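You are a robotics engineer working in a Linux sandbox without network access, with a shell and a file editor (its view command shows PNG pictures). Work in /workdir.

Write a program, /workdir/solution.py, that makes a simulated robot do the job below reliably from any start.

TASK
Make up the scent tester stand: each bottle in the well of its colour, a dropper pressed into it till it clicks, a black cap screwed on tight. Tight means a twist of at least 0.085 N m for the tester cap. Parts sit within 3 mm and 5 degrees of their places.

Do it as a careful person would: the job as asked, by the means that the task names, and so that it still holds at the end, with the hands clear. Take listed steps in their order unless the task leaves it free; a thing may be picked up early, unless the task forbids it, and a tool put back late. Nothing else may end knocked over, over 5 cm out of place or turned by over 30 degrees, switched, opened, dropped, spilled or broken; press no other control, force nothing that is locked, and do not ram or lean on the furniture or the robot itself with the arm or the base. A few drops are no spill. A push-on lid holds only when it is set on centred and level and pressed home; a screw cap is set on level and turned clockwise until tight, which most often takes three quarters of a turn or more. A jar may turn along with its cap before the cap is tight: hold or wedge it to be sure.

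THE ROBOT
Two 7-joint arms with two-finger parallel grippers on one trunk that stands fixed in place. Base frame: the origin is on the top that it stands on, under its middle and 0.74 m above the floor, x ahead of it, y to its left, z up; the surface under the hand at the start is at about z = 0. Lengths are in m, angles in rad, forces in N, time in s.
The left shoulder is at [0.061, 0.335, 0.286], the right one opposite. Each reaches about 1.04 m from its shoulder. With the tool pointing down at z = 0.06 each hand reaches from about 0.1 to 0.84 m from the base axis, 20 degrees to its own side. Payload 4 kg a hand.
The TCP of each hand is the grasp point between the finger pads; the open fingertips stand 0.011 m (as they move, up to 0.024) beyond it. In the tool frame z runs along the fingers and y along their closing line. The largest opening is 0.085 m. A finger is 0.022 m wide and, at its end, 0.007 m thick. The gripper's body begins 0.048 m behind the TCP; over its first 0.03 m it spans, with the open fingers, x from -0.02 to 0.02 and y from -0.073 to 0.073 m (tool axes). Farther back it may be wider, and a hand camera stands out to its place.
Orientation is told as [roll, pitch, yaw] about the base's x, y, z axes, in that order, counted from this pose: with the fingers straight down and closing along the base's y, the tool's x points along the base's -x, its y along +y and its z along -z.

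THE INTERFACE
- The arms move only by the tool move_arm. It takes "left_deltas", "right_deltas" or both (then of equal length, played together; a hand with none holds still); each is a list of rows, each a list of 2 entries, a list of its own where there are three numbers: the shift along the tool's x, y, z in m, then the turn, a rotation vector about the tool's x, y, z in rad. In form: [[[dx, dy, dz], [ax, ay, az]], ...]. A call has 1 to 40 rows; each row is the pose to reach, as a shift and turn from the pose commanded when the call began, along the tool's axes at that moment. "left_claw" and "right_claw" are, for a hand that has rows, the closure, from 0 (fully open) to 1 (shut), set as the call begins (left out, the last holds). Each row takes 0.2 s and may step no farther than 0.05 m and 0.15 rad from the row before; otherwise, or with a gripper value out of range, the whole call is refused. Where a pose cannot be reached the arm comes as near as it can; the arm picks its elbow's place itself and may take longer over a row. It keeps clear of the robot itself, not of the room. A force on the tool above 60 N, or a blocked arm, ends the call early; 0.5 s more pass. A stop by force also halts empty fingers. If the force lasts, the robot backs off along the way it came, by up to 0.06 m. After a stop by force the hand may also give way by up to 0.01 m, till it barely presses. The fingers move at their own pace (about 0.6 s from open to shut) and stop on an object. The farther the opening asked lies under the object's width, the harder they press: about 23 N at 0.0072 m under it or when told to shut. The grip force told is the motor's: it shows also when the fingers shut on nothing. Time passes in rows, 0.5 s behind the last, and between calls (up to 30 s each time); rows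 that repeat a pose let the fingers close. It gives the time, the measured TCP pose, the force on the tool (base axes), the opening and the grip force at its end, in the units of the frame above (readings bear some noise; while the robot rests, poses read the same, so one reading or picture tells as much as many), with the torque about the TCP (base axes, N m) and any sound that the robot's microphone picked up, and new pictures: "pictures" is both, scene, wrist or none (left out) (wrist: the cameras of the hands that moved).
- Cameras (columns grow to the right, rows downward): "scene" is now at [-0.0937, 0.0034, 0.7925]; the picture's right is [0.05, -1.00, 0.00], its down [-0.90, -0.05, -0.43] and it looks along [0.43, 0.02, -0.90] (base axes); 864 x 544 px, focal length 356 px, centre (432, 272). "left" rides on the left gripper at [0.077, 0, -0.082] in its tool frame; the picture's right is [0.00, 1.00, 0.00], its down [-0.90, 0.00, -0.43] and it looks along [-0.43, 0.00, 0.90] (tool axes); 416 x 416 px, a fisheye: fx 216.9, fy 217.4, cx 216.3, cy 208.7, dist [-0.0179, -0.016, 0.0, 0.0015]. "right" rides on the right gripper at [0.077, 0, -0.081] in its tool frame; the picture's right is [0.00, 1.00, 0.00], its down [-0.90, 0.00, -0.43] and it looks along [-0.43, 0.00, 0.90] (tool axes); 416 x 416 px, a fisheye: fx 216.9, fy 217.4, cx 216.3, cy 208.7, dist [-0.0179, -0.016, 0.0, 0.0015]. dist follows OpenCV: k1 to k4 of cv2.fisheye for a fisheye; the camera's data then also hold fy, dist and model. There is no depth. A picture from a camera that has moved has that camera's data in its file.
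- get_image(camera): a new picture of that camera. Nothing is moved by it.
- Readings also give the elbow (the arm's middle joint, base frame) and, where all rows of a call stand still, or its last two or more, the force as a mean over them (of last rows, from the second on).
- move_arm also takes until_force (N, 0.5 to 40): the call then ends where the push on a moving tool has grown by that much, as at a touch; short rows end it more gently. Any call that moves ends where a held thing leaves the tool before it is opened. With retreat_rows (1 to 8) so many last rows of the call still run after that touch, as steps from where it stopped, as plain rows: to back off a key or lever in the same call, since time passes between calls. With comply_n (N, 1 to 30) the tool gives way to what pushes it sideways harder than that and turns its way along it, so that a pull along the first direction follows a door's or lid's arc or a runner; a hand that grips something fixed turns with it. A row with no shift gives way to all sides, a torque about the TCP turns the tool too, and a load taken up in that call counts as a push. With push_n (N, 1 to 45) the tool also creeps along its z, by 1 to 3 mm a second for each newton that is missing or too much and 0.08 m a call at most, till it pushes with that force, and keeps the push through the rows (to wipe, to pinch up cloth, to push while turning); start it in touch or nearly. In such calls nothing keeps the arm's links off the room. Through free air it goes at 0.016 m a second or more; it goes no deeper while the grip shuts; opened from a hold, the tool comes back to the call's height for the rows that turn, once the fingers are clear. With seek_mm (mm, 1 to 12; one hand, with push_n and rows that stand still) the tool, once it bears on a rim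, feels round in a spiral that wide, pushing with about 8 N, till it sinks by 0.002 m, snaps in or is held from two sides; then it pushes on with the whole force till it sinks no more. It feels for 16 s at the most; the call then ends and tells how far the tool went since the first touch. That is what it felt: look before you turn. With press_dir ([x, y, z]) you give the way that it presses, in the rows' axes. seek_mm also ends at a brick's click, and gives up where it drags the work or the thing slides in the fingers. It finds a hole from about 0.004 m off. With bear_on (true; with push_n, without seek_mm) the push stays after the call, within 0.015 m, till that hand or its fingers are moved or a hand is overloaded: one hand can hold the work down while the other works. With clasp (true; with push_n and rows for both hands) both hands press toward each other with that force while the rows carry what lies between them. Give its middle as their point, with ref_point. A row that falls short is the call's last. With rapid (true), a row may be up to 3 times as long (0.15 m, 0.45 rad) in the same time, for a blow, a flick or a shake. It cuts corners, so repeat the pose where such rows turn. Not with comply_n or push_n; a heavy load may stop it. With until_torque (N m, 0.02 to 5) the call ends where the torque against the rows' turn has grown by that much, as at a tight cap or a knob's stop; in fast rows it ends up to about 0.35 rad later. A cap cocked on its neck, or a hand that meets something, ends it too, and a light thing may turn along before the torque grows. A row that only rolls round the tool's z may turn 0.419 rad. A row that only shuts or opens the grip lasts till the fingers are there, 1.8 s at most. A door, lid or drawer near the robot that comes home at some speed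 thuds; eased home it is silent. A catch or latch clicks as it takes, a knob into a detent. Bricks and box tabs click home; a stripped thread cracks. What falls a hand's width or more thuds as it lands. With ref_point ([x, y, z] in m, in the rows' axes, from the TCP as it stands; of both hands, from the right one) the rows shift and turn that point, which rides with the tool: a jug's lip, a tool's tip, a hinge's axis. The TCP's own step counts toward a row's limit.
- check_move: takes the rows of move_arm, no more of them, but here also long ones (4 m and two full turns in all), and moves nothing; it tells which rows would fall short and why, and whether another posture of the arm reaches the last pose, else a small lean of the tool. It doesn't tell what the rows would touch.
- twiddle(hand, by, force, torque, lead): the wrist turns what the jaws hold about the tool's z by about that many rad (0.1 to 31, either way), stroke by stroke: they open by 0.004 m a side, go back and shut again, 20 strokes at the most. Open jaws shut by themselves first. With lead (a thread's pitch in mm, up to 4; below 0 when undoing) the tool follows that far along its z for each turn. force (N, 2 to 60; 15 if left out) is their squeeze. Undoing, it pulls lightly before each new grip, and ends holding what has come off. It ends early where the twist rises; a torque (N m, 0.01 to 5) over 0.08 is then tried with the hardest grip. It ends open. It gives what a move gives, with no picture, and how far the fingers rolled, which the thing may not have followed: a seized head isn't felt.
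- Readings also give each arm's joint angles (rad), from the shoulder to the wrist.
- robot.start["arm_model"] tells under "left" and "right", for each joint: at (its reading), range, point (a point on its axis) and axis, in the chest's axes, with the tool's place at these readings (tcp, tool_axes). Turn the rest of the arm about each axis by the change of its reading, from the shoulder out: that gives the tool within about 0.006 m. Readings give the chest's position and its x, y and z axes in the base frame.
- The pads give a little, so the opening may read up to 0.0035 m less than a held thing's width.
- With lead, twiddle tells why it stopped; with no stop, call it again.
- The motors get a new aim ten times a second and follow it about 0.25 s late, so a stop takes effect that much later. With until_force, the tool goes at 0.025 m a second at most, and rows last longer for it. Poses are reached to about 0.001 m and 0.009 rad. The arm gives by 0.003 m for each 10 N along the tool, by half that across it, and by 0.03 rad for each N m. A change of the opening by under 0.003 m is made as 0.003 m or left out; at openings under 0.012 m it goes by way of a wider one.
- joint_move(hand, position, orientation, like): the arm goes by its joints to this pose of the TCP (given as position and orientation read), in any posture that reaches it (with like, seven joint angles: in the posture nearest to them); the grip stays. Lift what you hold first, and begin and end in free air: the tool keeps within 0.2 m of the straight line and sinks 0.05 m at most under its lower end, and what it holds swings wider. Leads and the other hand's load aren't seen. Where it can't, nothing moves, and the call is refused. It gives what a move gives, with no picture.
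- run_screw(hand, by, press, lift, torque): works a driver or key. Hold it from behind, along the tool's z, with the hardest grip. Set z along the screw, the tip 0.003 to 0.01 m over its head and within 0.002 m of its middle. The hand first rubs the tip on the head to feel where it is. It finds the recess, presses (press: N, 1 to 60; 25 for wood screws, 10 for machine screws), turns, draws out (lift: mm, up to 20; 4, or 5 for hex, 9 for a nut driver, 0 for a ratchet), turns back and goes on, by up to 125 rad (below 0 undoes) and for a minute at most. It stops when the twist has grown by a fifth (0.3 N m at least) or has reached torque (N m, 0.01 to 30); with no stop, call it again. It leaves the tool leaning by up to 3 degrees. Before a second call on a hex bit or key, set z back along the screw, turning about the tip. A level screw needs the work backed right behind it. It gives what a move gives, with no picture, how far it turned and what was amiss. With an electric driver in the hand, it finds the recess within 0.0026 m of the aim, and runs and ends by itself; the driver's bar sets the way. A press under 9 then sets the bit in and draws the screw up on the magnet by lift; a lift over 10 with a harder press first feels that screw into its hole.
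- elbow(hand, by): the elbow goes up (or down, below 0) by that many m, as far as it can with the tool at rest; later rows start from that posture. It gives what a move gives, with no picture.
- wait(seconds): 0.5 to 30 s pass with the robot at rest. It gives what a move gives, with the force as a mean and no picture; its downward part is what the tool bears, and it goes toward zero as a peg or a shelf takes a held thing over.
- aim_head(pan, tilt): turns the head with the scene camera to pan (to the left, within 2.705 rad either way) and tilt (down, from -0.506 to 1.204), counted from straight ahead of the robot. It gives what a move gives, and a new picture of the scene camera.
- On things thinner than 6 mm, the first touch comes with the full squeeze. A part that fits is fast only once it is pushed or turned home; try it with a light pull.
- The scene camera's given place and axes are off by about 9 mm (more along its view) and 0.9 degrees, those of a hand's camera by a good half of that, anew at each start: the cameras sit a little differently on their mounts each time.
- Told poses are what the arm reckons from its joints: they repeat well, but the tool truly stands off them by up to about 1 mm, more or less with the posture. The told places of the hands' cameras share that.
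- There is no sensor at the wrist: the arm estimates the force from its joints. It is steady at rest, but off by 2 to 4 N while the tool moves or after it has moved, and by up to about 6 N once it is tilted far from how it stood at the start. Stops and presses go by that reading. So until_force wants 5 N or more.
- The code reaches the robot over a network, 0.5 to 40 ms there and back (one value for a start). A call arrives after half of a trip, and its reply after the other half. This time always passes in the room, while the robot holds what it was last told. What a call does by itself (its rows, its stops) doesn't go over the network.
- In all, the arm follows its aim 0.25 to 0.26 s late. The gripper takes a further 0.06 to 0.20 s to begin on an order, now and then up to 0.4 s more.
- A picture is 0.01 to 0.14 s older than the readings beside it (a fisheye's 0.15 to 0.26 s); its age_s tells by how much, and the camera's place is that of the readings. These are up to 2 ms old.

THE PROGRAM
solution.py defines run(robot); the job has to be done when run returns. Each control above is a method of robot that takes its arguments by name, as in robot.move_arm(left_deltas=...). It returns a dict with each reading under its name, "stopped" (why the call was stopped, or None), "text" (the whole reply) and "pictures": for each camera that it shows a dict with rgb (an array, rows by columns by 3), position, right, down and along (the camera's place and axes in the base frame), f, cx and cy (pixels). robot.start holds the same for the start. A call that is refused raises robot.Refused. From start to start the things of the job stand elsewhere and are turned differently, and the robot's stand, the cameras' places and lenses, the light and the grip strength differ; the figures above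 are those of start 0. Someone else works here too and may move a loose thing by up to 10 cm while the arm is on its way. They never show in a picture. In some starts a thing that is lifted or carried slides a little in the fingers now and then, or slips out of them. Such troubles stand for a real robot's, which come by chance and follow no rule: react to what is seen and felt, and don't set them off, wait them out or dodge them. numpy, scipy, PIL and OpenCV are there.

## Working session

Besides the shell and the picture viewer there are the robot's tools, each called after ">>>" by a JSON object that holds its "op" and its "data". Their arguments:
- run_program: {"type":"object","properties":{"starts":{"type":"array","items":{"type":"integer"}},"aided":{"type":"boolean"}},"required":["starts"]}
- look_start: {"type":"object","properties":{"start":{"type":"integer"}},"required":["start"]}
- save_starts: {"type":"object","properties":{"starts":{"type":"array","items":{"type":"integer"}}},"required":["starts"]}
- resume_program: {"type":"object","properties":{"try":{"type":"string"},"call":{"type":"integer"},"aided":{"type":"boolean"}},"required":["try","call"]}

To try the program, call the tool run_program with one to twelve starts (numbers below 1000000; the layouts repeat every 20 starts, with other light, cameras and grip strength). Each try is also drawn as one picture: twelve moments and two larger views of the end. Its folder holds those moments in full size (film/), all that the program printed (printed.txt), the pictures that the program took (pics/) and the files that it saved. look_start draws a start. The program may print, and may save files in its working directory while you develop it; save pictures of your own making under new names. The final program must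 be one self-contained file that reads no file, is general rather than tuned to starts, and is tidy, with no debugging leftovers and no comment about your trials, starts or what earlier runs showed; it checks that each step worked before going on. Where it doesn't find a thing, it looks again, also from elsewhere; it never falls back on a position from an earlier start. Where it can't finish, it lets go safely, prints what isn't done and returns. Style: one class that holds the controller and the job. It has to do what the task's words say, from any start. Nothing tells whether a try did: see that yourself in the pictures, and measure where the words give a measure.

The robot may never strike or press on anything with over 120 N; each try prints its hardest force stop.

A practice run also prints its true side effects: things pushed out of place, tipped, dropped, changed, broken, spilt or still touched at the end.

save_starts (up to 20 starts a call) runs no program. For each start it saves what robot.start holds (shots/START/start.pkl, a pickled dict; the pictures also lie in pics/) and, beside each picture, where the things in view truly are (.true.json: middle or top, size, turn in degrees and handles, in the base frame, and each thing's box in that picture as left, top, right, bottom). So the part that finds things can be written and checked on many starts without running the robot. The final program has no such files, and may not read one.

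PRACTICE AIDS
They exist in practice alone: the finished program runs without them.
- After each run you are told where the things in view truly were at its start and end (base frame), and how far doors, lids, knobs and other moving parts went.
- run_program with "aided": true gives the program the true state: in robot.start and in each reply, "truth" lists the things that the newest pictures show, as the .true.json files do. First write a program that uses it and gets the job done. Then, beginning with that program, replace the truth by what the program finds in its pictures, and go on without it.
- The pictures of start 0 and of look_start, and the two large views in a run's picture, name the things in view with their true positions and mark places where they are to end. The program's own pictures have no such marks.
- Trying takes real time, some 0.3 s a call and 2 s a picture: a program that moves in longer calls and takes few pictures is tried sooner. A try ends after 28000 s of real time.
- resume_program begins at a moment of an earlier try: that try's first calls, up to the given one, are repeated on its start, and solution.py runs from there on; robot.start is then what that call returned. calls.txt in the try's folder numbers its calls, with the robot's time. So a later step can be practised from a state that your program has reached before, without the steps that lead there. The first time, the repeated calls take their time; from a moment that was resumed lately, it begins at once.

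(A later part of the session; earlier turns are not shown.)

```bash
cd /workdir && sed -n 940,1360p solution.py
```

```text
        return blocks + ([] if camera in HANDS else self.columns())

    def find_table(self, view):
        """Finds the table's far left corner, behind which the walls stand."""
        step = 0.005
        xs, ys = np.arange(-0.3, 1, step), np.arange(-0.85, 1, step)
        pixels = project(view, plane_grid(xs, ys, 0))
        grey = sample(blur(view.grey, 1), pixels)
        clear = cv2.erode(sample(view.clear, pixels), np.ones((5, 5))) > 0.99

        def far_edge(axis, places, part):
            edge = np.minimum(np.abs(np.gradient(grey, axis=axis)) / 0.04, 1) * clear
            edge, seen = np.moveaxis(edge, axis, 0)[:, part], np.moveaxis(clear, axis, 0)[:, part]
            profile = spread(edge, 3, 1).sum(1) / (seen.sum(1) + 20)
            size = round(TABLE[axis] / step)
            return places[size + (profile[size:] * spread(profile, 13, 1)[:-size, 0]).argmax()]

        left = far_edge(1, ys, np.abs(xs - 0.3) < 0.35)
        self.corner = np.array((far_edge(0, xs, np.abs(np.abs(ys - left + TABLE[1] / 2) - 0.44) < 0.14), left))

    def trace_table(self, views):
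        """Refines the table's corner by the shadows that run between it and the walls."""
        across = np.arange(-0.08, 0.08, 0.002)
        back, left = self.corner
        beside = left - TABLE[1] / 2 + np.r_[-0.55:-0.33:0.01, 0.33:0.55:0.01]
        grids = (plane_grid(back + across, beside, 0),
                 plane_grid(np.arange(0, 0.6, 0.01), left + across, 0).swapaxes(0, 1))
        for axis, grid in enumerate(grids):
            profile = -1e-6 * np.abs(across)
            for view in views:
                pixels = project(view, grid)
                trust = (sample(view.clear, pixels).min(0) > 0.99) / norm(grid[0] - view.pose[:3, 3], axis=1) ** 4
                profile = profile - np.tanh(np.gradient(sample(blur(view.grey, 0.7), pixels), axis=0) / 0.03) @ trust
            self.corner[axis] += across[profile.argmax()]

    def find_card(self, views, reach):
        """Searches the views for the instruction card, within a reach (x, y, yaw) of where it is expected."""
        edges, best, most = card_edges(), self.card, 0
        xs, ys, yaws = (np.arange(-far, far + step / 2, step) for far, step in zip(reach, (0.004, 0.004, 0.02)))
        for x, yaw in product(xs, yaws):
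            pose, scores = slid(self.card, (x, 0, yaw)), 0
            for view in views:
                _, normals, lengths = drawn(view, pose, edges)
                pixels = project(view, moved(pose, edges[:, :3]) + ys[:, None, None] * Y)
                scores = scores + response(view.soft, pixels, normals) @ np.minimum(lengths, 3)
            if scores.max() > most:
                best, most = shift(ys[scores.argmax()] * Y) @ pose, scores.max()
        sights = [(view, edges, lambda numbers: slid(best, numbers)) for view in views]
        self.card = slid(best, fit(sights, (0.01, 0.01, 0.05), (3, 2, 1.5)))

    def shade(self, view):
        """Marks where a hand's view shows the table, and how it differs from a bare table."""
        view.pose = view.tool @ self.mounts[view.camera]
        view.rays, eye = rays(view), view.pose[:3, 3]
        view.range = np.float32(eye[2] / np.maximum(-view.rays[..., 2], 1e-3))
        ground = eye[:2] + view.rays[..., :2] * view.range[..., None]
        on_table = (np.abs(ground - self.corner + TABLE / 2) < TABLE / 2 - 0.012).all(2)
        behind = block(self.card @ turn(-CARD.lean * Y) @ shift(0.14 * X), (0.12, CARD.width / 2, 0), 0.012)
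        view.table = view.clear * on_table * cover(view, self.room()[2:] + [behind])
        view.white = np.median(view.colour[view.table > 0 if view.table.any() else view.clear > 0], axis=0)
        view.tone = tones(view.colour - view.white, view.table)
        view.pale = np.float32((view.tone.mean(2) > -0.75) & (np.ptp(view.tone, axis=2) < 0.3))
        pale = cv2.erode(view.pale * view.clear, np.ones((5, 5)))
        view.detail = (view.grey - blur(view.grey * pale, 1.5) / (blur(pale, 1.5) + 1e-3)) * pale
        return view

    def locate(self, fixture, views):
        """Searches the views for the stand or the board; gives its pose, or None."""
        step, edges = 0.004, top_edges(fixture)
        grid = plane_grid(*[edge - np.arange(0, size, step)[::-1] for edge, size in zip(self.corner, TABLE)],
                          2 * fixture.half[2])
        total, weight = 0, 1e-3
        for view in views:
            seen = view.table * (1 if fixture is STAND else cover(view, self.stand_blocks(), 0.008))
            pixels = project(view, grid)
            trust = sample(seen, pixels) * (0.3 / norm(grid - view.pose[:3, 3], axis=2)) ** 6
            total = total + trust * (sample(norm(view.tone, axis=2), pixels).clip(0, 0.5) - 0.25)
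            weight = weight + trust
        beyond = (np.abs(plane_grid(*[step * np.arange(-45, 46)] * 2, 0)) - fixture.half).max(2)
        pattern = np.float32(beyond < 0) - 0.5 * ((beyond > 0.006) & (beyond < 0.018))
        gains = np.array([cv2.filter2D(total / weight, -1, cv2.warpAffine(
            pattern, cv2.getRotationMatrix2D((45, 45), degrees, 1), pattern.shape), borderType=cv2.BORDER_CONSTANT)
                          for degrees in range(0, 180, 3)])
        index, row, column = np.unravel_index(gains.argmax(), gains.shape)
        pose = flat(*grid[row, column, :2], np.radians(3 * index))
        near = sorted(views, key=lambda view: 2 * norm((view.pose - pose)[:3, 3]) - agreement(view, pose, edges)[1])
        best, most = None, 0.3
        for view, angle in product(near[:2], (0, np.pi)):
            found = align(view, pose @ turn(angle * Z), edges, 14)
            merit = found.score * found.share * (self.labelled(view, found.pose) if fixture is STAND else 1)
            if merit > most:
                best, most = found.pose, merit
        return best

    def labelled(self, view, pose):
        """How surely a stand at this pose shows labels of several colours; once they are known, in their order."""
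        hues = tag_hues(view, pose)
        hues -= hues.mean(0)
        return min((hues * (unit(hues) if self.tags is None else self.tags)).sum() / 1.2, 1)

    def stand_blocks(self, but_well=None):
        """The stand and what has been set into it."""
        blocks = [block(self.stand @ shift(STAND.half[2] * Z), STAND.half)]
        for well, level in enumerate(self.level):
            if level and well != but_well:
                blocks += [block(self.seat(well, 0.0335), (0.015, 0.015, 0.0335)),
                           block(self.seat(well, 0.07), (0.007, 0.007, PARTS[KINDS[level - 1]].top - 0.076), 0.006)]
        return blocks

    def board_blocks(self):
        return [] if self.board is None else [block(self.board @ shift(BOARD.half[2] * Z), BOARD.half)]

    def held_blocks(self):
        return [block(self.pose(hand) @ held.offset, PARTS[held.kind].half)
                for hand, held in self.held.items() if held is not None]

    def calibrate(self, hand, views):
        """Finds how the hand's camera truly sits on its mount, from views of the stand and the fingers."""
        def sight(view, edges, pose, loose):
            return view, edges, lambda numbers: (view.pose @ inv(nudge(numbers)) @ inv(view.pose)
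                                                 @ pose @ flat(*numbers[6:] * loose))

        for slide, fingers in ((14, False), (22, False), (22, False), (5, True)):
            sights = [sight(view, top_edges(STAND), self.stand, 1) for view in views]
            for view in views if fingers else ():
                unmasked = Data(**vars(view) | {'clear': np.ones_like(view.clear), 'soft': blur(view.edges, 1.2)})
                sights.append(sight(unmasked, pad_edges(view.opening), view.tool, 0))
            numbers = fit(sights, [0.008] * 3 + [0.015] * 3 + [0.02] * 3, (4, 3, 2, 1.5), slide)
            scores = [agreement(view, place(numbers), edges)[0] for view, edges, place in sights]
            self.mounts[hand], self.stand = self.mounts[hand] @ nudge(numbers), self.stand @ flat(*numbers[6:])
            for view in views:
                view.pose = view.tool @ self.mounts[hand]
        if not views or np.median(scores[:len(views)]) < 0.6:
            raise RuntimeError(f'the {hand} camera does not show the stand where it should be')

    def look_at(self, target, height, hands=HANDS, roll=None):
        """A picture of a place on the table from a hand's camera, as a list that is empty if none gets there."""
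        run = self.viewpoint(target, height, hands, roll)
        if run is None:
            return []
        self.attempt(run)
        if self.held[run.hand] is None:
            self.set_opening(run.hand, WIDEST)
        return [self.look(run.hand)]

    def get_bearings(self):
        """Finds the walls, the card and the stand, tunes the hands' cameras and maps the table."""
        view = self.view('scene', self.command('aim_head', pan=0.0, tilt=1.12)['pictures']['scene'])
        self.find_table(view)
        self.card = flat(*self.corner - (CARD.setback, TABLE[1] / 2), 0) @ turn(CARD.lean * Y)
        self.find_card([view], (0.08, 0.24, 0.16))
        middle = (0, self.corner[1] - TABLE[1] / 2) + self.aside
        self.mounts, self.aside = {}, self.random.uniform(-0.05, 0.05, 2)
        spots = [(0.42, 0.34), (0.17, 0.36), (0.4, 0), (0.17, 0), (0.17, -0.36), (0.42, -0.34)]
        views = [view for spot in spots for view in self.look_at(middle + spot, 0.25)]
        self.trace_table(views)
        self.stand = self.locate(STAND, [self.shade(view) for view in views])
        if self.stand is None:
            raise RuntimeError('the stand was not found')
        for hand in HANDS:
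            way = -np.sign(self.posture(hand)[6])
            close = [view for roll, height in ((-2.2, 0.23), (-0.8, 0.16), (0.8, 0.23), (2.2, 0.16))
                     for view in self.look_at(self.stand[:2, 3], height, [hand], way * roll)]
            self.calibrate(hand, close)
            views += close
        self.take_stock(views)

    def take_stock(self, views):
        """Reads the furniture's places, the wells' colours and the loose things from the views."""
        self.trace_table([self.shade(view) for view in views[:6]])
        self.find_card(views, (0.052, 0.052, 0.06))
        views = [self.shade(view) for view in views]
        self.board = self.locate(BOARD, views)
        views.sort(key=lambda view: agreement(view, self.stand, top_edges(STAND))[1])
        self.tags = unit(np.median([tag_hues(view, self.stand) for view in views[-3:]], axis=0))
        for view in views:
            self.map_table(view)

    def look_over(self, spot):
        for view in self.look_at(spot, 0.18):
            self.inspect(view)

    def look_along(self, thing):
        """Looks at a lying thing from that end of it which is nearer to the middle of the work."""
        ends = moved(thing.pose, [0.16 * Z, -0.16 * Z])[:, :2]
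        self.look_over(ends[norm(ends - MIDDLE, axis=1).argmin()])

    def survey(self, kind):
        """Searches the table from near by until a thing of the kind turns up."""
        middle = self.corner[1] - TABLE[1] / 2
        spots = np.array(list(product((0.1, 0.29, 0.48), middle + np.arange(-2, 3) * 0.22)))
        spots += self.random.uniform(-0.04, 0.04, 2)
        for spot in [self.last_place, *spots[np.argsort(norm(spots - self.last_place, axis=1))]]:
            self.look_over(spot)
            if any(thing.kind == kind and self.open_wells(thing) for thing in self.things):
                return

    def forget(self, thing):
        self.things = [other for other in self.things if other is not thing]

    def note(self, view, sighting, thing):
        """Enters a sighting of a thing, and takes its pixels out of the view."""
        kind, pose = sighting.kind, sighting.pose
        if kind == 'bottle':
            thing.clues = thing.clues + label_clue(view, pose)
            thing.well = self.well_for(thing.clues)
        elif kind == 'cap':
            thing.clues = thing.clues + mouth_clue(view, pose)
            pose = pose @ turn(np.pi * X) if pose[:3, 2] @ thing.clues < 0 else pose
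        else:
            thing.clues = thing.clues / 2 + pose[:3, 2] * sighting.lead / sighting.distance ** 2
            pose = settle(view, kind, thing.pose).pose if unit(thing.clues) @ pose[:3, 2] < 0.7 else pose
        if sighting.distance < max(thing.distance, 0.3):
            thing.pose, thing.distance = pose, sighting.distance
        self.things = [other for other in self.things if other is not thing and gaps(
            np.r_[other.pose[:3, 3], 0.005], [block(pose, PARTS[kind].half)]) > 0] + [thing]
        rest = 1 - silhouette(view, kind, pose)
        view.free = view.free * cv2.erode(rest, np.ones((5, 5)))
        view.clear, view.detail = view.clear * rest, view.detail * cv2.erode(rest, np.ones((5, 5)))
        view.seen.append(thing)

    def well_for(self, colour):
        return int((self.tags @ colour).argmax()) if norm(colour) > 0.1 else None

    def review(self, view, thing):
        """Looks whether a known thing is still where it was."""
        kind, distance = thing.kind, norm(thing.pose[:3, 3] - view.pose[:3, 3])
        if (distance > SIGHT or not among(thing, self.things) or among(thing, view.seen)
                or showing(view, view.clear, kind, thing.pose) < 0.6):
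            return
        if kind == 'dropper':
            sighting = recognise(view, [kind], project(view, thing.pose[:3, 3]))
        else:
            sighting = settle(view, kind, thing.pose, int(view.focal[0] * 0.006 / distance))
        if sighting.worth > PARTS[kind].least[0]:
            self.note(view, sighting, thing)
        elif distance < max(1.1 * thing.distance, 0.3) and showing(view, view.free, kind, thing.pose) > 0.9:
            self.forget(thing)

    def discover(self, view, pixel, kinds):
        """Tries what could stand or lie at a pixel, and enters the best fit if it is good."""
        if not sample(view.free, pixel):
            return
        best = recognise(view, kinds, pixel)
        kind, pose = best.kind, best.pose
        known = [thing for thing in self.things if thing.kind == kind and norm(thing.pose[:3, 3] - pose[:3, 3]) < 0.011]
        if (best.worth > PARTS[kind].least[0 if known else 1] and best.distance < SIGHT
                and showing(view, view.free, kind, pose) > (0.85 if kind == 'dropper' else 0.65)):
            self.note(view, best, known[0] if known else self.new_thing(kind, pose))

    def new_thing(self, kind, pose, clues=np.zeros(3)):
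        return Data(kind=kind, pose=pose, distance=np.inf, clues=clues, well=self.well_for(clues))

    def map_table(self, view):
        """Brings the list of loose things up to date with a view; gives those that it shows."""
        view.seen = []
        view.free = (view.table * (view.range < SIGHT + 0.04) * cv2.erode(view.clear, np.ones((9, 9)), borderValue=0)
                     * cover(view, self.stand_blocks() + self.board_blocks() + self.held_blocks(), 0.002))
        things = sorted(self.things, key=lambda thing: norm(thing.pose[:3, 3] - view.pose[:3, 3]))
        for thing in things:
            if thing.kind != 'dropper':
                self.review(view, thing)
        for pixel in dark_seeds(view):
            self.discover(view, pixel, ('bottle', 'cap'))
        for pixel in pale_seeds(view):
            self.discover(view, pixel, ('dropper',))
        for thing in things:
            if thing.kind == 'dropper':
                self.review(view, thing)
        return view.seen

    def check_held(self, hand, views):
        """Finds how far the thing has slid between the fingers; gives its pose as the last view shows it.

        One view cannot tell all ways of sliding apart, so it is first of all read for a slide downward.
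        """
        held, tool = self.held[hand], self.pose(hand)
        down = turn(np.arctan2(-tool[2, 0], -tool[2, 2]) * Y)

        def place(view, numbers):
            return (shift(numbers[2:] * (view.camera != hand)) @ tool
                    @ shift(moved(down, (numbers[0], 0, numbers[1]))) @ held.offset)

        spreads = np.array((0.002, 0.004, 0.001, 0.001, 0.001))
        tried = np.array(list(product(np.arange(-4, 5) * 0.001, np.arange(-4, 8) * 0.0015, [0], [0], [0])))
        plain = (len(views) > 1) | (tried[:, 0] == 0)
        scores = 0.06 * plain - 0.01 * ((tried / spreads) ** 2).sum(1)
        for view in views:
            edges = outline(held.kind, view, tool @ held.offset)
            for index, numbers in enumerate(tried):
                pixels, normals, lengths = drawn(view, place(view, numbers), edges)
                scores[index] += response(view.soft, pixels, normals) @ lengths / lengths.sum()
        start = tried[scores.argmax()]
        if len(views) == 1 and plain[scores.argmax()]:
            spreads[0] /= 100
        numbers = start + fit([(view, held.kind, lambda numbers, view=view: place(view, start + numbers))
                               for view in views], spreads / 2, (2.5, 1.5, 1))
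        poses = [place(view, numbers) for view in views]
        scores = [agreement(view, pose, outline(held.kind, view, pose)) for view, pose in zip(views, poses)]
        numbers *= 0 if np.mean(scores, axis=0).min() < 0.3 else 0.5 if norm(numbers[:2]) < 0.0028 else 1
        own, last = place(views[0], numbers), place(views[-1], numbers)
        held.offset = inv(tool) @ own
        return last

    def follow(self, fixture, pose, view):
        """The pose of the stand or the board as a view shows it; looks for it anew if it has been moved."""
        view = masked(view, self.stand_blocks()[fixture is STAND:] + self.held_blocks() + self.columns())
        eye, top = view.pose[:3, 3], top_edges(fixture)
        if (agreement(view, pose, top)[1] < 0.35 or norm(pose[:3, 3] - eye) > SIGHT
                or any(norm(eye - place) < 0.02 for place in self.poor_views)):
            return pose
        edges = np.vstack([top, foot_edges(fixture, view, pose)])
        found = align(view, pose, edges, 3, doubt=0.0005).pose
        scores = [agreement(view, found, part)[0] for part in (edges, edges[edges[:, 3] == 0])]
        if np.greater(scores, fixture.least).all():
            return found
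        views = [near for roll in (-1.5, 1.5) for near in self.look_at(pose[:2, 3], 0.27, roll=roll)]
        found = self.locate(fixture, views)
        if found is not None and norm(found[:3, 3] - pose[:3, 3]) < 0.004:
            self.poor_views.append(eye)
        return found

    def follow_stand(self, view):
        pose = self.follow(STAND, self.stand, view)
        if pose is None:
            raise RuntimeError('the stand is not where it was')
        self.stand = pose

    def inspect(self, view):
        """Brings all that stands on the table up to date with a view; gives the loose things that it shows."""
        self.follow_stand(view)
        if self.board is not None:
            self.board = self.follow(BOARD, self.board, view)
        return self.map_table(view)

    # Planning

    def doubt(self, hand, pose):
        """The cost of a pose like one that has failed before."""
        return sum(hand == tried and np.abs(pose - before).max() < 0.04 for tried, before in self.failed)

    @staticmethod
    def squeeze(poses, opening, blocks):
        """The cost of how closely the hand passes the obstacles on its way down."""
        way = [shift(height * Z) @ poses[-1] for height in (0, 0.012, 0.03, 0.06)] + [poses[0]]
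        gap = min(gaps(placed(way, finger_balls(opening)), blocks).min(),
                  gaps(placed(way, body_balls(opening)), blocks).min() - 0.003)
        return 50 * max(0.012 - gap, 0) if gap > 0.0005 else np.inf

    @staticmethod
    def sunk(tool, bite, opening, width):
        """The tool pushed on till its tips are a bite past its origin or near the table; else None."""
        tool = tool @ shift((bite - tip_reach(width)) * Z)
        back = max(0.0015 - lowest_tip(tool, (opening, width)), 0) / -tool[2, 2]
        return tool @ shift(-back * Z) if bite - back > 0.0025 else None

    def plain_grips(self, thing):
        """Grips round the thing's middle, from any side and at any lean; a skew grip turns it square."""
        part, upright = PARTS[thing.kind], is_upright(thing.pose)
        anchor = thing.pose[:3, 3] + (0.009 * Z if upright and thing.kind == 'bottle' else 0)
        yaw, leans = rest_yaw(thing.pose), (0, 0.26, -0.26, 0.52, -0.52, 0.73, -0.73)
        for quarter, skew, lean in product(range(4), (0, 0.3, -0.3, 0.6, -0.6), leans):
            width, length = 2 * np.array(part.half)[[0, 0] if upright else [2, 0] if quarter % 2 else [0, 2]]
            tool = shift(anchor) @ turn((yaw + quarter * np.pi / 2 + skew) * Z) @ DOWN @ turn(lean * Y)
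            for spare, cost in ((0.022, 0), (0.01, 0.25)):
                opening = width * np.cos(skew) + length * abs(np.sin(skew)) + spare
                pose = self.sunk(tool @ shift(0.009 * np.sin(lean) * X), part.bite, opening, width)
                if pose is not None and opening < WIDEST:
                    yield Data(tool=pose, offset=inv(pose) @ slid(thing.pose, (0, 0, skew)), opening=opening,
                               width=width, cost=cost + 0.9 * abs(lean) + 6 * abs(skew) + (width > length),
                               passable=False)

    def foot_grips(self, thing):
        """Grips across the foot of a lying thing that leave its head free for the other hand."""
        part = PARTS[thing.kind]
        taker = hand_balls(part.openings[0])
        for flip, pitch in product((0, np.pi), (0, 0.22, -0.18, 0.44, 0.66)):
            local = (shift((part.edge - 0.005 * abs(np.tan(pitch))) * Z) @ ACROSS @ turn(pitch * Y)
                     @ shift(-0.011 * X) @ turn(flip * Z))
            giver = local @ shift((part.bite - tip_reach(part.foot_width)) * Z)
            meeting = inv(giver) @ inv(shift(part.reach * Z) @ ALONG)
            if gaps(placed([meeting], taker), ball_blocks(body_balls(part.foot_width))).min() < 0.002:
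                continue
            for roll, opening in product((0,) if thing.kind == 'bottle' else (0, 0.2, -0.2), part.openings):
                rolled = thing.pose @ turn(roll * Z)
                pose = self.sunk(rolled @ local, part.bite, opening, part.foot_width)
                if pose is not None:
                    cost = (0.9 * abs(pitch) + 1.6 * abs(roll) + 0.25 * (opening < part.openings[0])
                            + flip * (0.12 if thing.kind == 'dropper' else 0.03))
                    yield Data(tool=pose, offset=inv(pose) @ rolled, opening=opening, width=part.foot_width,
                               cost=cost, passable=True)

    def open_wells(self, thing):
        """The wells that are ready for this thing."""
        ready = [well for well, level in enumerate(self.level) if level == KINDS.index(thing.kind)]
        return [well for well in ready if thing.kind != 'bottle' or well == thing.well]

    def insertion_poses(self, kind, offset, well, spin):
        return approach(self.seat(well, PARTS[kind].seat) @ turn(spin * Z) @ inv(offset), 0.034)

    def insertion(self, hand, kind, offset, wells):
        """The best way for a hand to set what it holds into one of the wells, or None."""
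        best = None
        count = 4 if kind == 'bottle' else 12
        for well in wells:
            blocks = self.clutter(but_well=well)
            for spin in np.arange(count) * 2 * np.pi / count:
                poses = self.insertion_poses(kind, offset, well, spin)
                run = self.stations(hand, poses)
                if run is None:
                    continue
                run.well, run.spin = well, spin
                run.cost += self.squeeze(poses, PARTS[kind].head_width + 0.01, blocks) + self.doubt(hand, poses[-1])
                run.cost += 0.1 * abs(run.postures[-1, 6] + SIDE[hand] * (kind == 'cap'))
                if run.cost < (best.cost if best else np.inf):
                    best = run
        return best

    def takers(self, thing, known):
        """For each hand, the well to which it had best take this thing when it is handed it."""
        wells = self.open_wells(thing)
```

```bash
cd /workdir && sed -n 1360,1790p solution.py
```

```text
        wells = self.open_wells(thing)
        offset = shift(PARTS[thing.kind].reach * Z) @ ALONG
        for hand, well in product(HANDS, wells):
            if (hand, well) not in known:
                known[hand, well] = self.insertion(hand, thing.kind, offset, [well])
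        return {hand: min((Data(well=well, cost=known[hand, well].cost - (known[OTHER[hand], well] is None))
                           for well in wells if known[hand, well]), key=lambda way: way.cost, default=None)
                for hand in HANDS}

    def is_at(self, run, index):
        """Tells whether a run's hand is about at the first or the second of its poses."""
        offset, rotation = between(self.pose(run.hand), run.poses[index])
        return norm(offset) < (0.015 if index else 0.04) and norm(rotation) < 0.3

    def choose(self, things, loyalty=0.0):
        """The best plan to bring one of the things to its well, or at least to a better place; or None.

        A grip over which a hand already stands costs less by the loyalty.
        """
        known, plans = {}, []
        for thing in things:
            upright = is_upright(thing.pose)
            takers = self.takers(thing, known)
            blocks = self.clutter(but_thing=thing)
            grips = list(self.plain_grips(thing)) + ([] if upright else list(self.foot_grips(thing)))
            best = None
            for grip in sorted(grips, key=lambda grip: grip.cost + 4 * (not upright and not grip.passable)):
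                direct = grip.passable or (upright and thing.kind == 'bottle')
                if best and best.cost < grip.cost + 4 * (not direct) - 1:
                    break
                poses = approach(grip.tool, 0.048 if upright else 0.033)
                cost = grip.cost + self.squeeze(poses, grip.opening, blocks)
                for run in (self.stations(hand, poses) for hand in HANDS if cost < np.inf):
                    if run is None:
                        continue
                    if grip.passable:
                        goal = takers[OTHER[run.hand]]
                    else:
                        goal = direct and self.insertion(run.hand, thing.kind, grip.offset, self.open_wells(thing))
                    total = cost + run.cost + self.doubt(run.hand, grip.tool) + (goal.cost if goal else 5)
                    total -= loyalty * (self.is_at(run, 0) or self.is_at(run, 1))
                    if best is None or total < best.cost:
                        best = Data(thing=thing, grip=grip, run=run, cost=total, well=goal.well if goal else None)
            plans += [best] if best else []
        return min(plans, key=lambda plan: plan.cost, default=None)

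    def meeting(self, giver):
        """Runs for both hands to pass a thing in the air, over a free part of the table."""
        held, taker = self.held[giver], OTHER[giver]
        part, blocks, best = PARTS[held.kind], self.clutter(), None
        rise = np.pi / 4 - np.arcsin(held.offset[2, 2]) / 2
        for x, y, yaw in product((0.32, 0.39), (0, -0.08, 0.08), (0, 0.35, -0.35)):
            pose = flat(x, y, yaw + SIDE[taker] * np.pi / 2, 0.165) @ turn((np.pi / 2 - rise) * Y)
            give = pose @ inv(held.offset)
            giving = self.stations(giver, [give, give @ shift(-0.07 * Z)])
            below = gaps(np.array([x, y, 0.02, 0]), blocks)
            for flip in (0, np.pi) if giving else ():
                offset = shift(part.reach * Z) @ turn(flip * Z) @ ALONG
                take = pose @ inv(offset)
                taking = self.stations(taker, [take @ shift(-0.06 * Z), take])
                if taking is None or gaps(placed([give, take], body_balls(0.045)), blocks).min() < 0.015:
                    continue
                cost = (giving.cost + taking.cost + 0.3 * abs(yaw) + 4 * max(0.06 - below, 0)
                        + self.doubt(giver, give) + self.doubt(taker, take))
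                if best is None or cost < best.cost:
                    best = Data(giving=giving, taking=taking, offset=offset, cost=cost)
        if best is None:
            raise RuntimeError('the hands find no place to meet')
        return best

    def resting_place(self, hand):
        """A run that lays the held thing on a free spot in reach of both hands; a bottle upright if it can be."""
        held = self.held[hand]
        blocks, best = self.clutter(), None
        axis = held.offset[:3, 2]
        angle = np.arctan2(axis[0], -axis[2])
        if abs(axis[1]) > 0.7:
            lean = 0.0
        elif held.kind == 'bottle' and abs(angle) < 0.85:
            lean = angle
        else:
            lean = min((angle + np.pi / 2, angle - np.pi / 2, angle - 1.5 * np.pi, angle + 1.5 * np.pi),
                       key=lambda value: abs(value - 0.05))
        tool = DOWN @ turn(np.clip(lean, -0.75, 0.95) * Y)
        pose = tool @ held.offset
        lowest = min(moved(pose, rims(held.kind)[:, :3])[:, 2].min(), lowest_tip(tool, (held.width,)))
        tool = shift(np.r_[-pose[:2, 3], 0.001 - lowest]) @ tool
        spots = [(x, y) for x, y in product(np.arange(0.2, 0.5, 0.03), np.arange(-0.27, 0.28, 0.03))
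                 if all(0.26 < norm(arm.shoulder[:2] - (x, y)) < 0.67 for arm in self.arms.values())]
        room = gaps(np.c_[spots, np.tile((0.01, 0), (len(spots), 1))], blocks)
        for index, yaw in product(np.argsort(-room)[:6], np.arange(8) * np.pi / 4):
            poses = approach(flat(*spots[index], yaw) @ tool, 0.02)
            run = self.stations(hand, poses)
            if run is not None:
                run.cost += self.squeeze(poses, held.width + 0.015, blocks) - 10 * min(room[index], 0.08)
                run.cost += self.doubt(hand, poses[-1])
                best = run if run.cost < (best.cost if best else np.inf) else best
        if best is None:
            raise RuntimeError(f'there is no free spot for the {held.kind}')
        return best

    def viewpoint(self, target, height, hands=HANDS, roll=None):
        """A run to where a hand's camera looks down on the target, with the wrist near a given roll."""
        blocks, best = self.room(), None
        for hand, yaw in product(hands, np.arange(12) * np.pi / 6):
            tool = flat(*target, yaw, height) @ DOWN @ shift(-0.04 * X)
            offset = tool[:2, 3] - self.arms[hand].shoulder[:2]
            for nearest in (0.22, 0.3):
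                change = np.clip(norm(offset), nearest, 0.62) - norm(offset)
                pose = shift(np.r_[unit(offset) * change, 0]) @ tool
                run = self.stations(hand, [pose])
                if run is None or gaps(placed([pose], body_balls(WIDEST)), blocks).min() < 0.025:
                    continue
                run.cost += 8 * abs(change) + (0 if roll is None else abs(run.postures[0, 6] - roll))
                best = run if best is None or run.cost < best.cost else best
        return best

    # The job

    def attempt(self, run, meeting=False):
        """Travels to a run, which counts as failed until it has been carried out."""
        self.trying = (run.hand, run.poses[-1])
        self.travel(run, meeting)

    def go_on(self, run, index):
        """Moves to just above a run's end, if the hand is still about at this pose of it; tells whether it was."""
        if not self.is_at(run, index):
            return False
        self.trying = (run.hand, run.poses[-1])
        if not self.can_reach(run.hand, *run.poses[index:]):
            raise RuntimeError(f'the {run.hand} arm does not reach far enough')
        self.reach(run.hand, *run.poses[index:2])
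        return True

    def candidates(self, kind):
        """The known things of a kind that a well is waiting for; searches if there are none."""
        for searching in (False, True):
            if searching:
                self.survey(kind)
            things = [thing for thing in self.things if thing.kind == kind and self.open_wells(thing)]
            if things:
                return things
        raise RuntimeError(f'no {kind} was found')

    def next_plan(self, kind):
        """The plan for the next thing of a kind; if all are hemmed in, for one that is in the way."""
        things = self.candidates(kind)
        plan = self.choose(things)
        if plan is None:
            place = things[self.random.integers(len(things))].pose[:3, 3]
            self.look_over(place[:2] + self.random.uniform(-0.05, 0.05, 2))
            plan = (self.choose(self.candidates(kind))
                    or self.choose([thing for thing in self.things if norm(thing.pose[:3, 3] - place) < 0.06]))
        if plan is None:
            raise RuntimeError(f'there is no free grip on any {kind}')
        return plan

    def close_in(self, kind):
        """Brings a hand over a thing, looking from high and from low; gives the plan for it."""
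        plan = self.next_plan(kind)
        for loyalty in np.linspace(0, 0.75, 6):
            if plan.thing.kind == 'cap' and norm(plan.thing.clues) < 0.7:
                self.look_along(plan.thing)
                plan = self.next_plan(kind)
            hand, thing, seen = plan.run.hand, plan.thing, []
            self.attempt(plan.run)
            self.set_opening(hand, plan.grip.opening)
            for index in (0, 1):
                seen += self.inspect(self.look(hand))
                plan = (among(thing, self.things) and self.choose([thing], loyalty)) or self.next_plan(kind)
                if plan.thing is not thing or plan.run.hand != hand or not self.go_on(plan.run, index):
                    break
                self.set_opening(hand, plan.grip.opening)
            else:
                if among(thing, seen) or self.doubt(hand, plan.grip.tool):
                    return plan
                self.forget(thing)
                self.lost = thing.pose[:2, 3]
                raise RuntimeError(f'the {thing.kind} cannot be seen from the {hand} hand')
        raise RuntimeError(f'no hand got over a {kind}')

    def feel_to(self, hand, goal):
        """Moves the open hand round a thing; a single stop by force may be the arm's own doing."""
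        if self.glide(hand, goal, until_force=10):
            self.reach(hand, goal, until_force=10)

    def pick(self, plan):
        hand, grip, thing = plan.run.hand, plan.grip, plan.thing
        self.lost = thing.pose[:2, 3]
        self.feel_to(hand, grip.tool)
        width = self.set_opening(hand, 0)
        self.forget(thing)
        if abs(width - grip.width) > (0.0012 if grip.passable and thing.kind == 'dropper' else 0.005):
            self.set_opening(hand, max(grip.opening, width + 0.006))
            raise RuntimeError(f'the grip on the {thing.kind} is {width * 1000:.1f} mm wide')
        self.lost = None
        self.held[hand] = Data(kind=thing.kind, clues=thing.clues, well=plan.well, passable=grip.passable,
                               offset=grip.offset, width=width, tries=0)
        self.reach(hand, plan.run.poses[0])
        self.check_held(hand, [self.look(hand)])

    def set_down(self, hand):
        held, run = self.held[hand], self.resting_place(hand)
        self.attempt(run)
        self.inspect(self.look(hand))
        gap = gaps(placed(run.poses, hand_balls(held.width + 0.015, held)), self.clutter()).min()
        if gap < 0 or not self.go_on(run, 0):
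            raise RuntimeError(f'the spot for the {held.kind} is not surely free')
        for _ in range(2):
            self.glide(hand, run.poses[2], until_force=8)
        pose = rested(held.kind, self.pose(hand) @ held.offset)
        self.let_go(hand, held.width + 0.015)
        self.things.append(self.new_thing(held.kind, pose, held.clues if held.kind == 'bottle' else 5 * pose[:3, 2]))
        self.reach(hand, run.poses[0])
        self.inspect(self.look(hand))

    def take_over(self, taker, kind, goal):
        """Closes the hand on the head of a thing in the other hand; the grip's width tells whether it is right."""
        part = PARTS[kind]
        for _ in range(3):
            self.reach(taker, goal @ shift(-0.02 * Z))
            self.feel_to(taker, goal)
            width = self.set_opening(taker, 0)
            if abs(width - part.head_width) < 0.0012:
                return width
            self.set_opening(taker, part.openings[0])
            goal = goal @ shift(np.sign(part.head_width - width) * 0.0025 * Z)
        raise RuntimeError(f'the {taker} hand got no proper hold on the {kind}')

    def hand_over(self, giver):
        """Passes the held thing to the other hand; where that hand truly stands is seen from the giver."""
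        taker, held = OTHER[giver], self.held[giver]
        opening, meeting = PARTS[held.kind].openings[0], self.meeting(giver)
        self.attempt(meeting.giving)
        self.attempt(meeting.taking, meeting=True)
        self.set_opening(taker, opening)
        own, facing = self.look(giver), self.look(taker)
        facing.pose = self.mismatch[taker] @ facing.pose
        seen = self.check_held(giver, [own, facing])
        width = self.take_over(taker, held.kind, inv(self.mismatch[taker]) @ seen @ inv(meeting.offset))
        given = self.pose(giver) @ held.offset
        held = self.held[taker] = Data(**vars(held) | dict(passable=False, offset=meeting.offset, width=width, tries=0))
        self.let_go(giver, opening)
        self.reach(giver, meeting.giving.poses[1])
        own, facing, tool = self.look(taker), self.look(giver), self.pose(taker)
        self.mismatch[taker] = shift(sideways(facing, tool, width) * tool[:3, 0])
        facing.pose = inv(self.mismatch[taker]) @ facing.pose
        held.offset = shift(between(self.mismatch[taker] @ tool, given)[0] * X) @ held.offset
        self.check_held(taker, [own, facing])

    def line_up(self, hand, well):
        """Holds the thing just above its place, as freshly seen; gives the pose at which it is in."""
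        held = self.held[hand]
        for _ in range(3):
            run = self.insertion(hand, held.kind, held.offset, [well])
            if run is None:
                held.well = None
                break
            self.attempt(run)
            for index in (0, 1):
                view = self.look(hand)
                self.check_held(hand, [view])
                self.follow_stand(view)
                run.poses = self.insertion_poses(held.kind, held.offset, well, run.spin)
                if not self.go_on(run, index):
                    break
            else:
                return run.poses[2]
        raise RuntimeError(f'the {hand} hand cannot get over well {well + 1}')

    def is_in(self, hand, goal):
        """Tells whether the held thing has got down to its goal, or has been heard to snap in."""
        return 'snap' in self.sounds or self.pose(hand)[2, 3] - goal[2, 3] <= PARTS[self.held[hand].kind].slack

    def sink(self, hand, goal):
        """Lowers the held thing till it bears; gives how far above the goal it has stopped."""
        for _ in range(2):
            if not self.is_in(hand, goal):
                self.glide(hand, shift(-0.009 * Z) @ goal, until_force=7)
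        return self.pose(hand)[2, 3] - goal[2, 3]

    def lower(self, hand, goal):
        """Lowers the thing into its place; if it lands on the rim, hops round in a spiral till it goes in."""
        held, height = self.held[hand], self.sink(hand, goal)
        if held.kind == 'cap' and height > 0.02:
            held.offset, held.well = held.offset @ turn(np.pi * X), None
            raise RuntimeError('the cap is held upside down')
        for probe in PROBES:
            if not self.is_in(hand, goal):
                aim = shift(moved(turn(heading(goal[:3, 0]) * Z), probe)) @ goal
                self.glide(hand, shift(0.004 * Z) @ self.pose(hand), shift((height + 0.004) * Z) @ aim)
                height = self.sink(hand, aim)
        if height < -0.0075 or not self.is_in(hand, goal):
            raise RuntimeError(f'the {held.kind} does not go into its place')

    def click_in(self, hand):
        """Presses the dropper till it snaps in; in between, a loosened grip lets it right itself."""
        held = self.held[hand]
        for force in (18, 24, 32):
            self.press(hand, force, rows=8)
            if 'snap' in self.sounds:
                return
            self.set_opening(hand, held.width + 0.004)
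            self.set_opening(hand, 0)
        held.well = None
        raise RuntimeError('the dropper did not click')

    def free_roll(self, hand, well, way):
        """How far the hand can roll one way over a well, up to a stroke's length."""
        pose, blocks = self.pose(hand), self.clutter(but_well=well) + self.arm_blocks(OTHER[hand])
        for angle in np.arange(0.1, 2.05, 0.1):
            if (gaps(placed([pose @ turn(way * angle * Z)], body_balls(0.04)), blocks).min() < 0.004
                    or abs(self.posture(hand)[6] + SIDE[hand] * way * angle) > 2.5):
                break
        return angle - 0.1

    def stroke(self, hand, well, way):
        """Rolls the open hand back, then turns the cap on (way 1) or back (way -1) as far as there is room."""
        self.glide(hand, self.pose(hand) @ turn(-way * self.free_roll(hand, well, -way) * Z))
        options = {'torque': CAP_TORQUE, 'lead': CAP_LEAD_MM} if way > 0 else {'torque': 4 * CAP_TORQUE}
        angle = max(self.free_roll(hand, well, way), 0.5)
        reply = self.command('twiddle', hand=hand, by=way * angle, force=20, **options)
        if self.width(hand) < PARTS['cap'].head_width / 2:
            self.lost = self.pose(hand)[:2, 3]
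            raise RuntimeError('the cap has fallen off its bottle')
        return max(abs(reply['fingers rolled']), 0.4), 'torque asked' in reply['text']

    def run_down(self, hand, well):
        """Starts the gripped cap on its thread and turns it till it withstands two strokes; gives the angle."""
        self.press(hand, 5, rows=3)
        turned, tight = self.free_roll(hand, well, 1), 0
        self.glide(hand, self.pose(hand) @ turn(turned * Z), push_n=5)
        self.let_go(hand, PARTS['cap'].head_width + 0.01)
        while turned < CAP_TURN[1] and tight < 2:
            angle, resists = self.stroke(hand, well, 1)
            turned, tight = turned + angle, (tight + 1) * resists
        return turned

    def screw_cap(self, hand, well):
        """Screws the cap on; one that binds too early or never is turned back and started anew."""
        least, most = CAP_TURN
        turned = self.run_down(hand, well)
        if least < turned < most:
            return
        while turned > -1:
            turned -= self.stroke(hand, well, -1)[0]
        self.set_opening(hand, 0)
        if not least < self.run_down(hand, well) < most:
            self.faults.append(f'the cap in well {well + 1} is not properly tight')

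    def insert(self, hand):
        kind, well = self.held[hand].kind, self.held[hand].well
        goal = self.line_up(hand, well)
        self.sounds = ''
        self.lower(hand, goal)
        if kind == 'dropper':
            self.click_in(hand)
        elif kind == 'cap':
            self.screw_cap(hand, well)
        self.let_go(hand, PARTS[kind].head_width + 0.01)
        self.level[well] += 1

    def advance(self, kind):
        """Takes the next step toward setting in a thing of the kind."""
        hand = next((hand for hand in HANDS if self.held[hand] is not None), None)
        if hand is None:
            return self.pick(self.close_in(kind))
        held = self.held[hand]
        held.tries += 1
        if held.well is None or held.tries > 3:
            return self.set_down(hand)
        return self.hand_over(hand) if held.passable else self.insert(hand)

    def recover(self):
        """Draws the hands apart and up, and looks at the place where a thing may have been lost."""
        close = norm(self.pose('left')[:3, 3] - self.pose('right')[:3, 3]) < 0.08
        for hand in HANDS:
            if close and self.held[hand] is None:
                self.set_opening(hand, max(self.width(hand), 0.028))
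                self.glide(hand, self.pose(hand) @ shift(-0.06 * Z))
        for hand in HANDS:
            self.rise(hand)
        if self.lost is not None:
            self.last_place, self.lost = self.lost, None
            self.look_over(self.last_place)

    def persist(self, step, done, patience):
        """Repeats a step until it is done or patience is at an end; setbacks use it up faster."""
        while patience > 0 and not done():
            patience -= 1
            self.trying = None
            try:
                self.recover()
                step()
            except (RuntimeError, ValueError, self.robot.Refused) as setback:
                print(f'Setback at {self.state["t"]:.0f} s: {setback}')
                self.failed += [self.trying] if self.trying else []
                patience -= 3
        return done()

    def finish(self):
        """Puts down what the hands still hold and takes them out of the way."""
        for hand in HANDS:
            if self.held[hand] is not None:
                self.set_down(hand)
        for hand in HANDS:
            self.park(hand)
        self.finished = True

    def work(self):
        if self.persist(self.get_bearings, lambda: self.tags is not None, 16):
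            for level, kind in enumerate(KINDS):
                self.persist(lambda: self.advance(kind), lambda: level not in self.level, 90)
        self.persist(self.finish, lambda: self.finished, 16)
        self.faults += [f'well {well + 1} lacks its {", ".join(KINDS[level:])}'
                        for well, level in enumerate(self.level) if level < len(KINDS)]
        for fault in self.faults:
            print(f'Not done: {fault}.')


def run(robot):
    TesterStand(robot).work()
```

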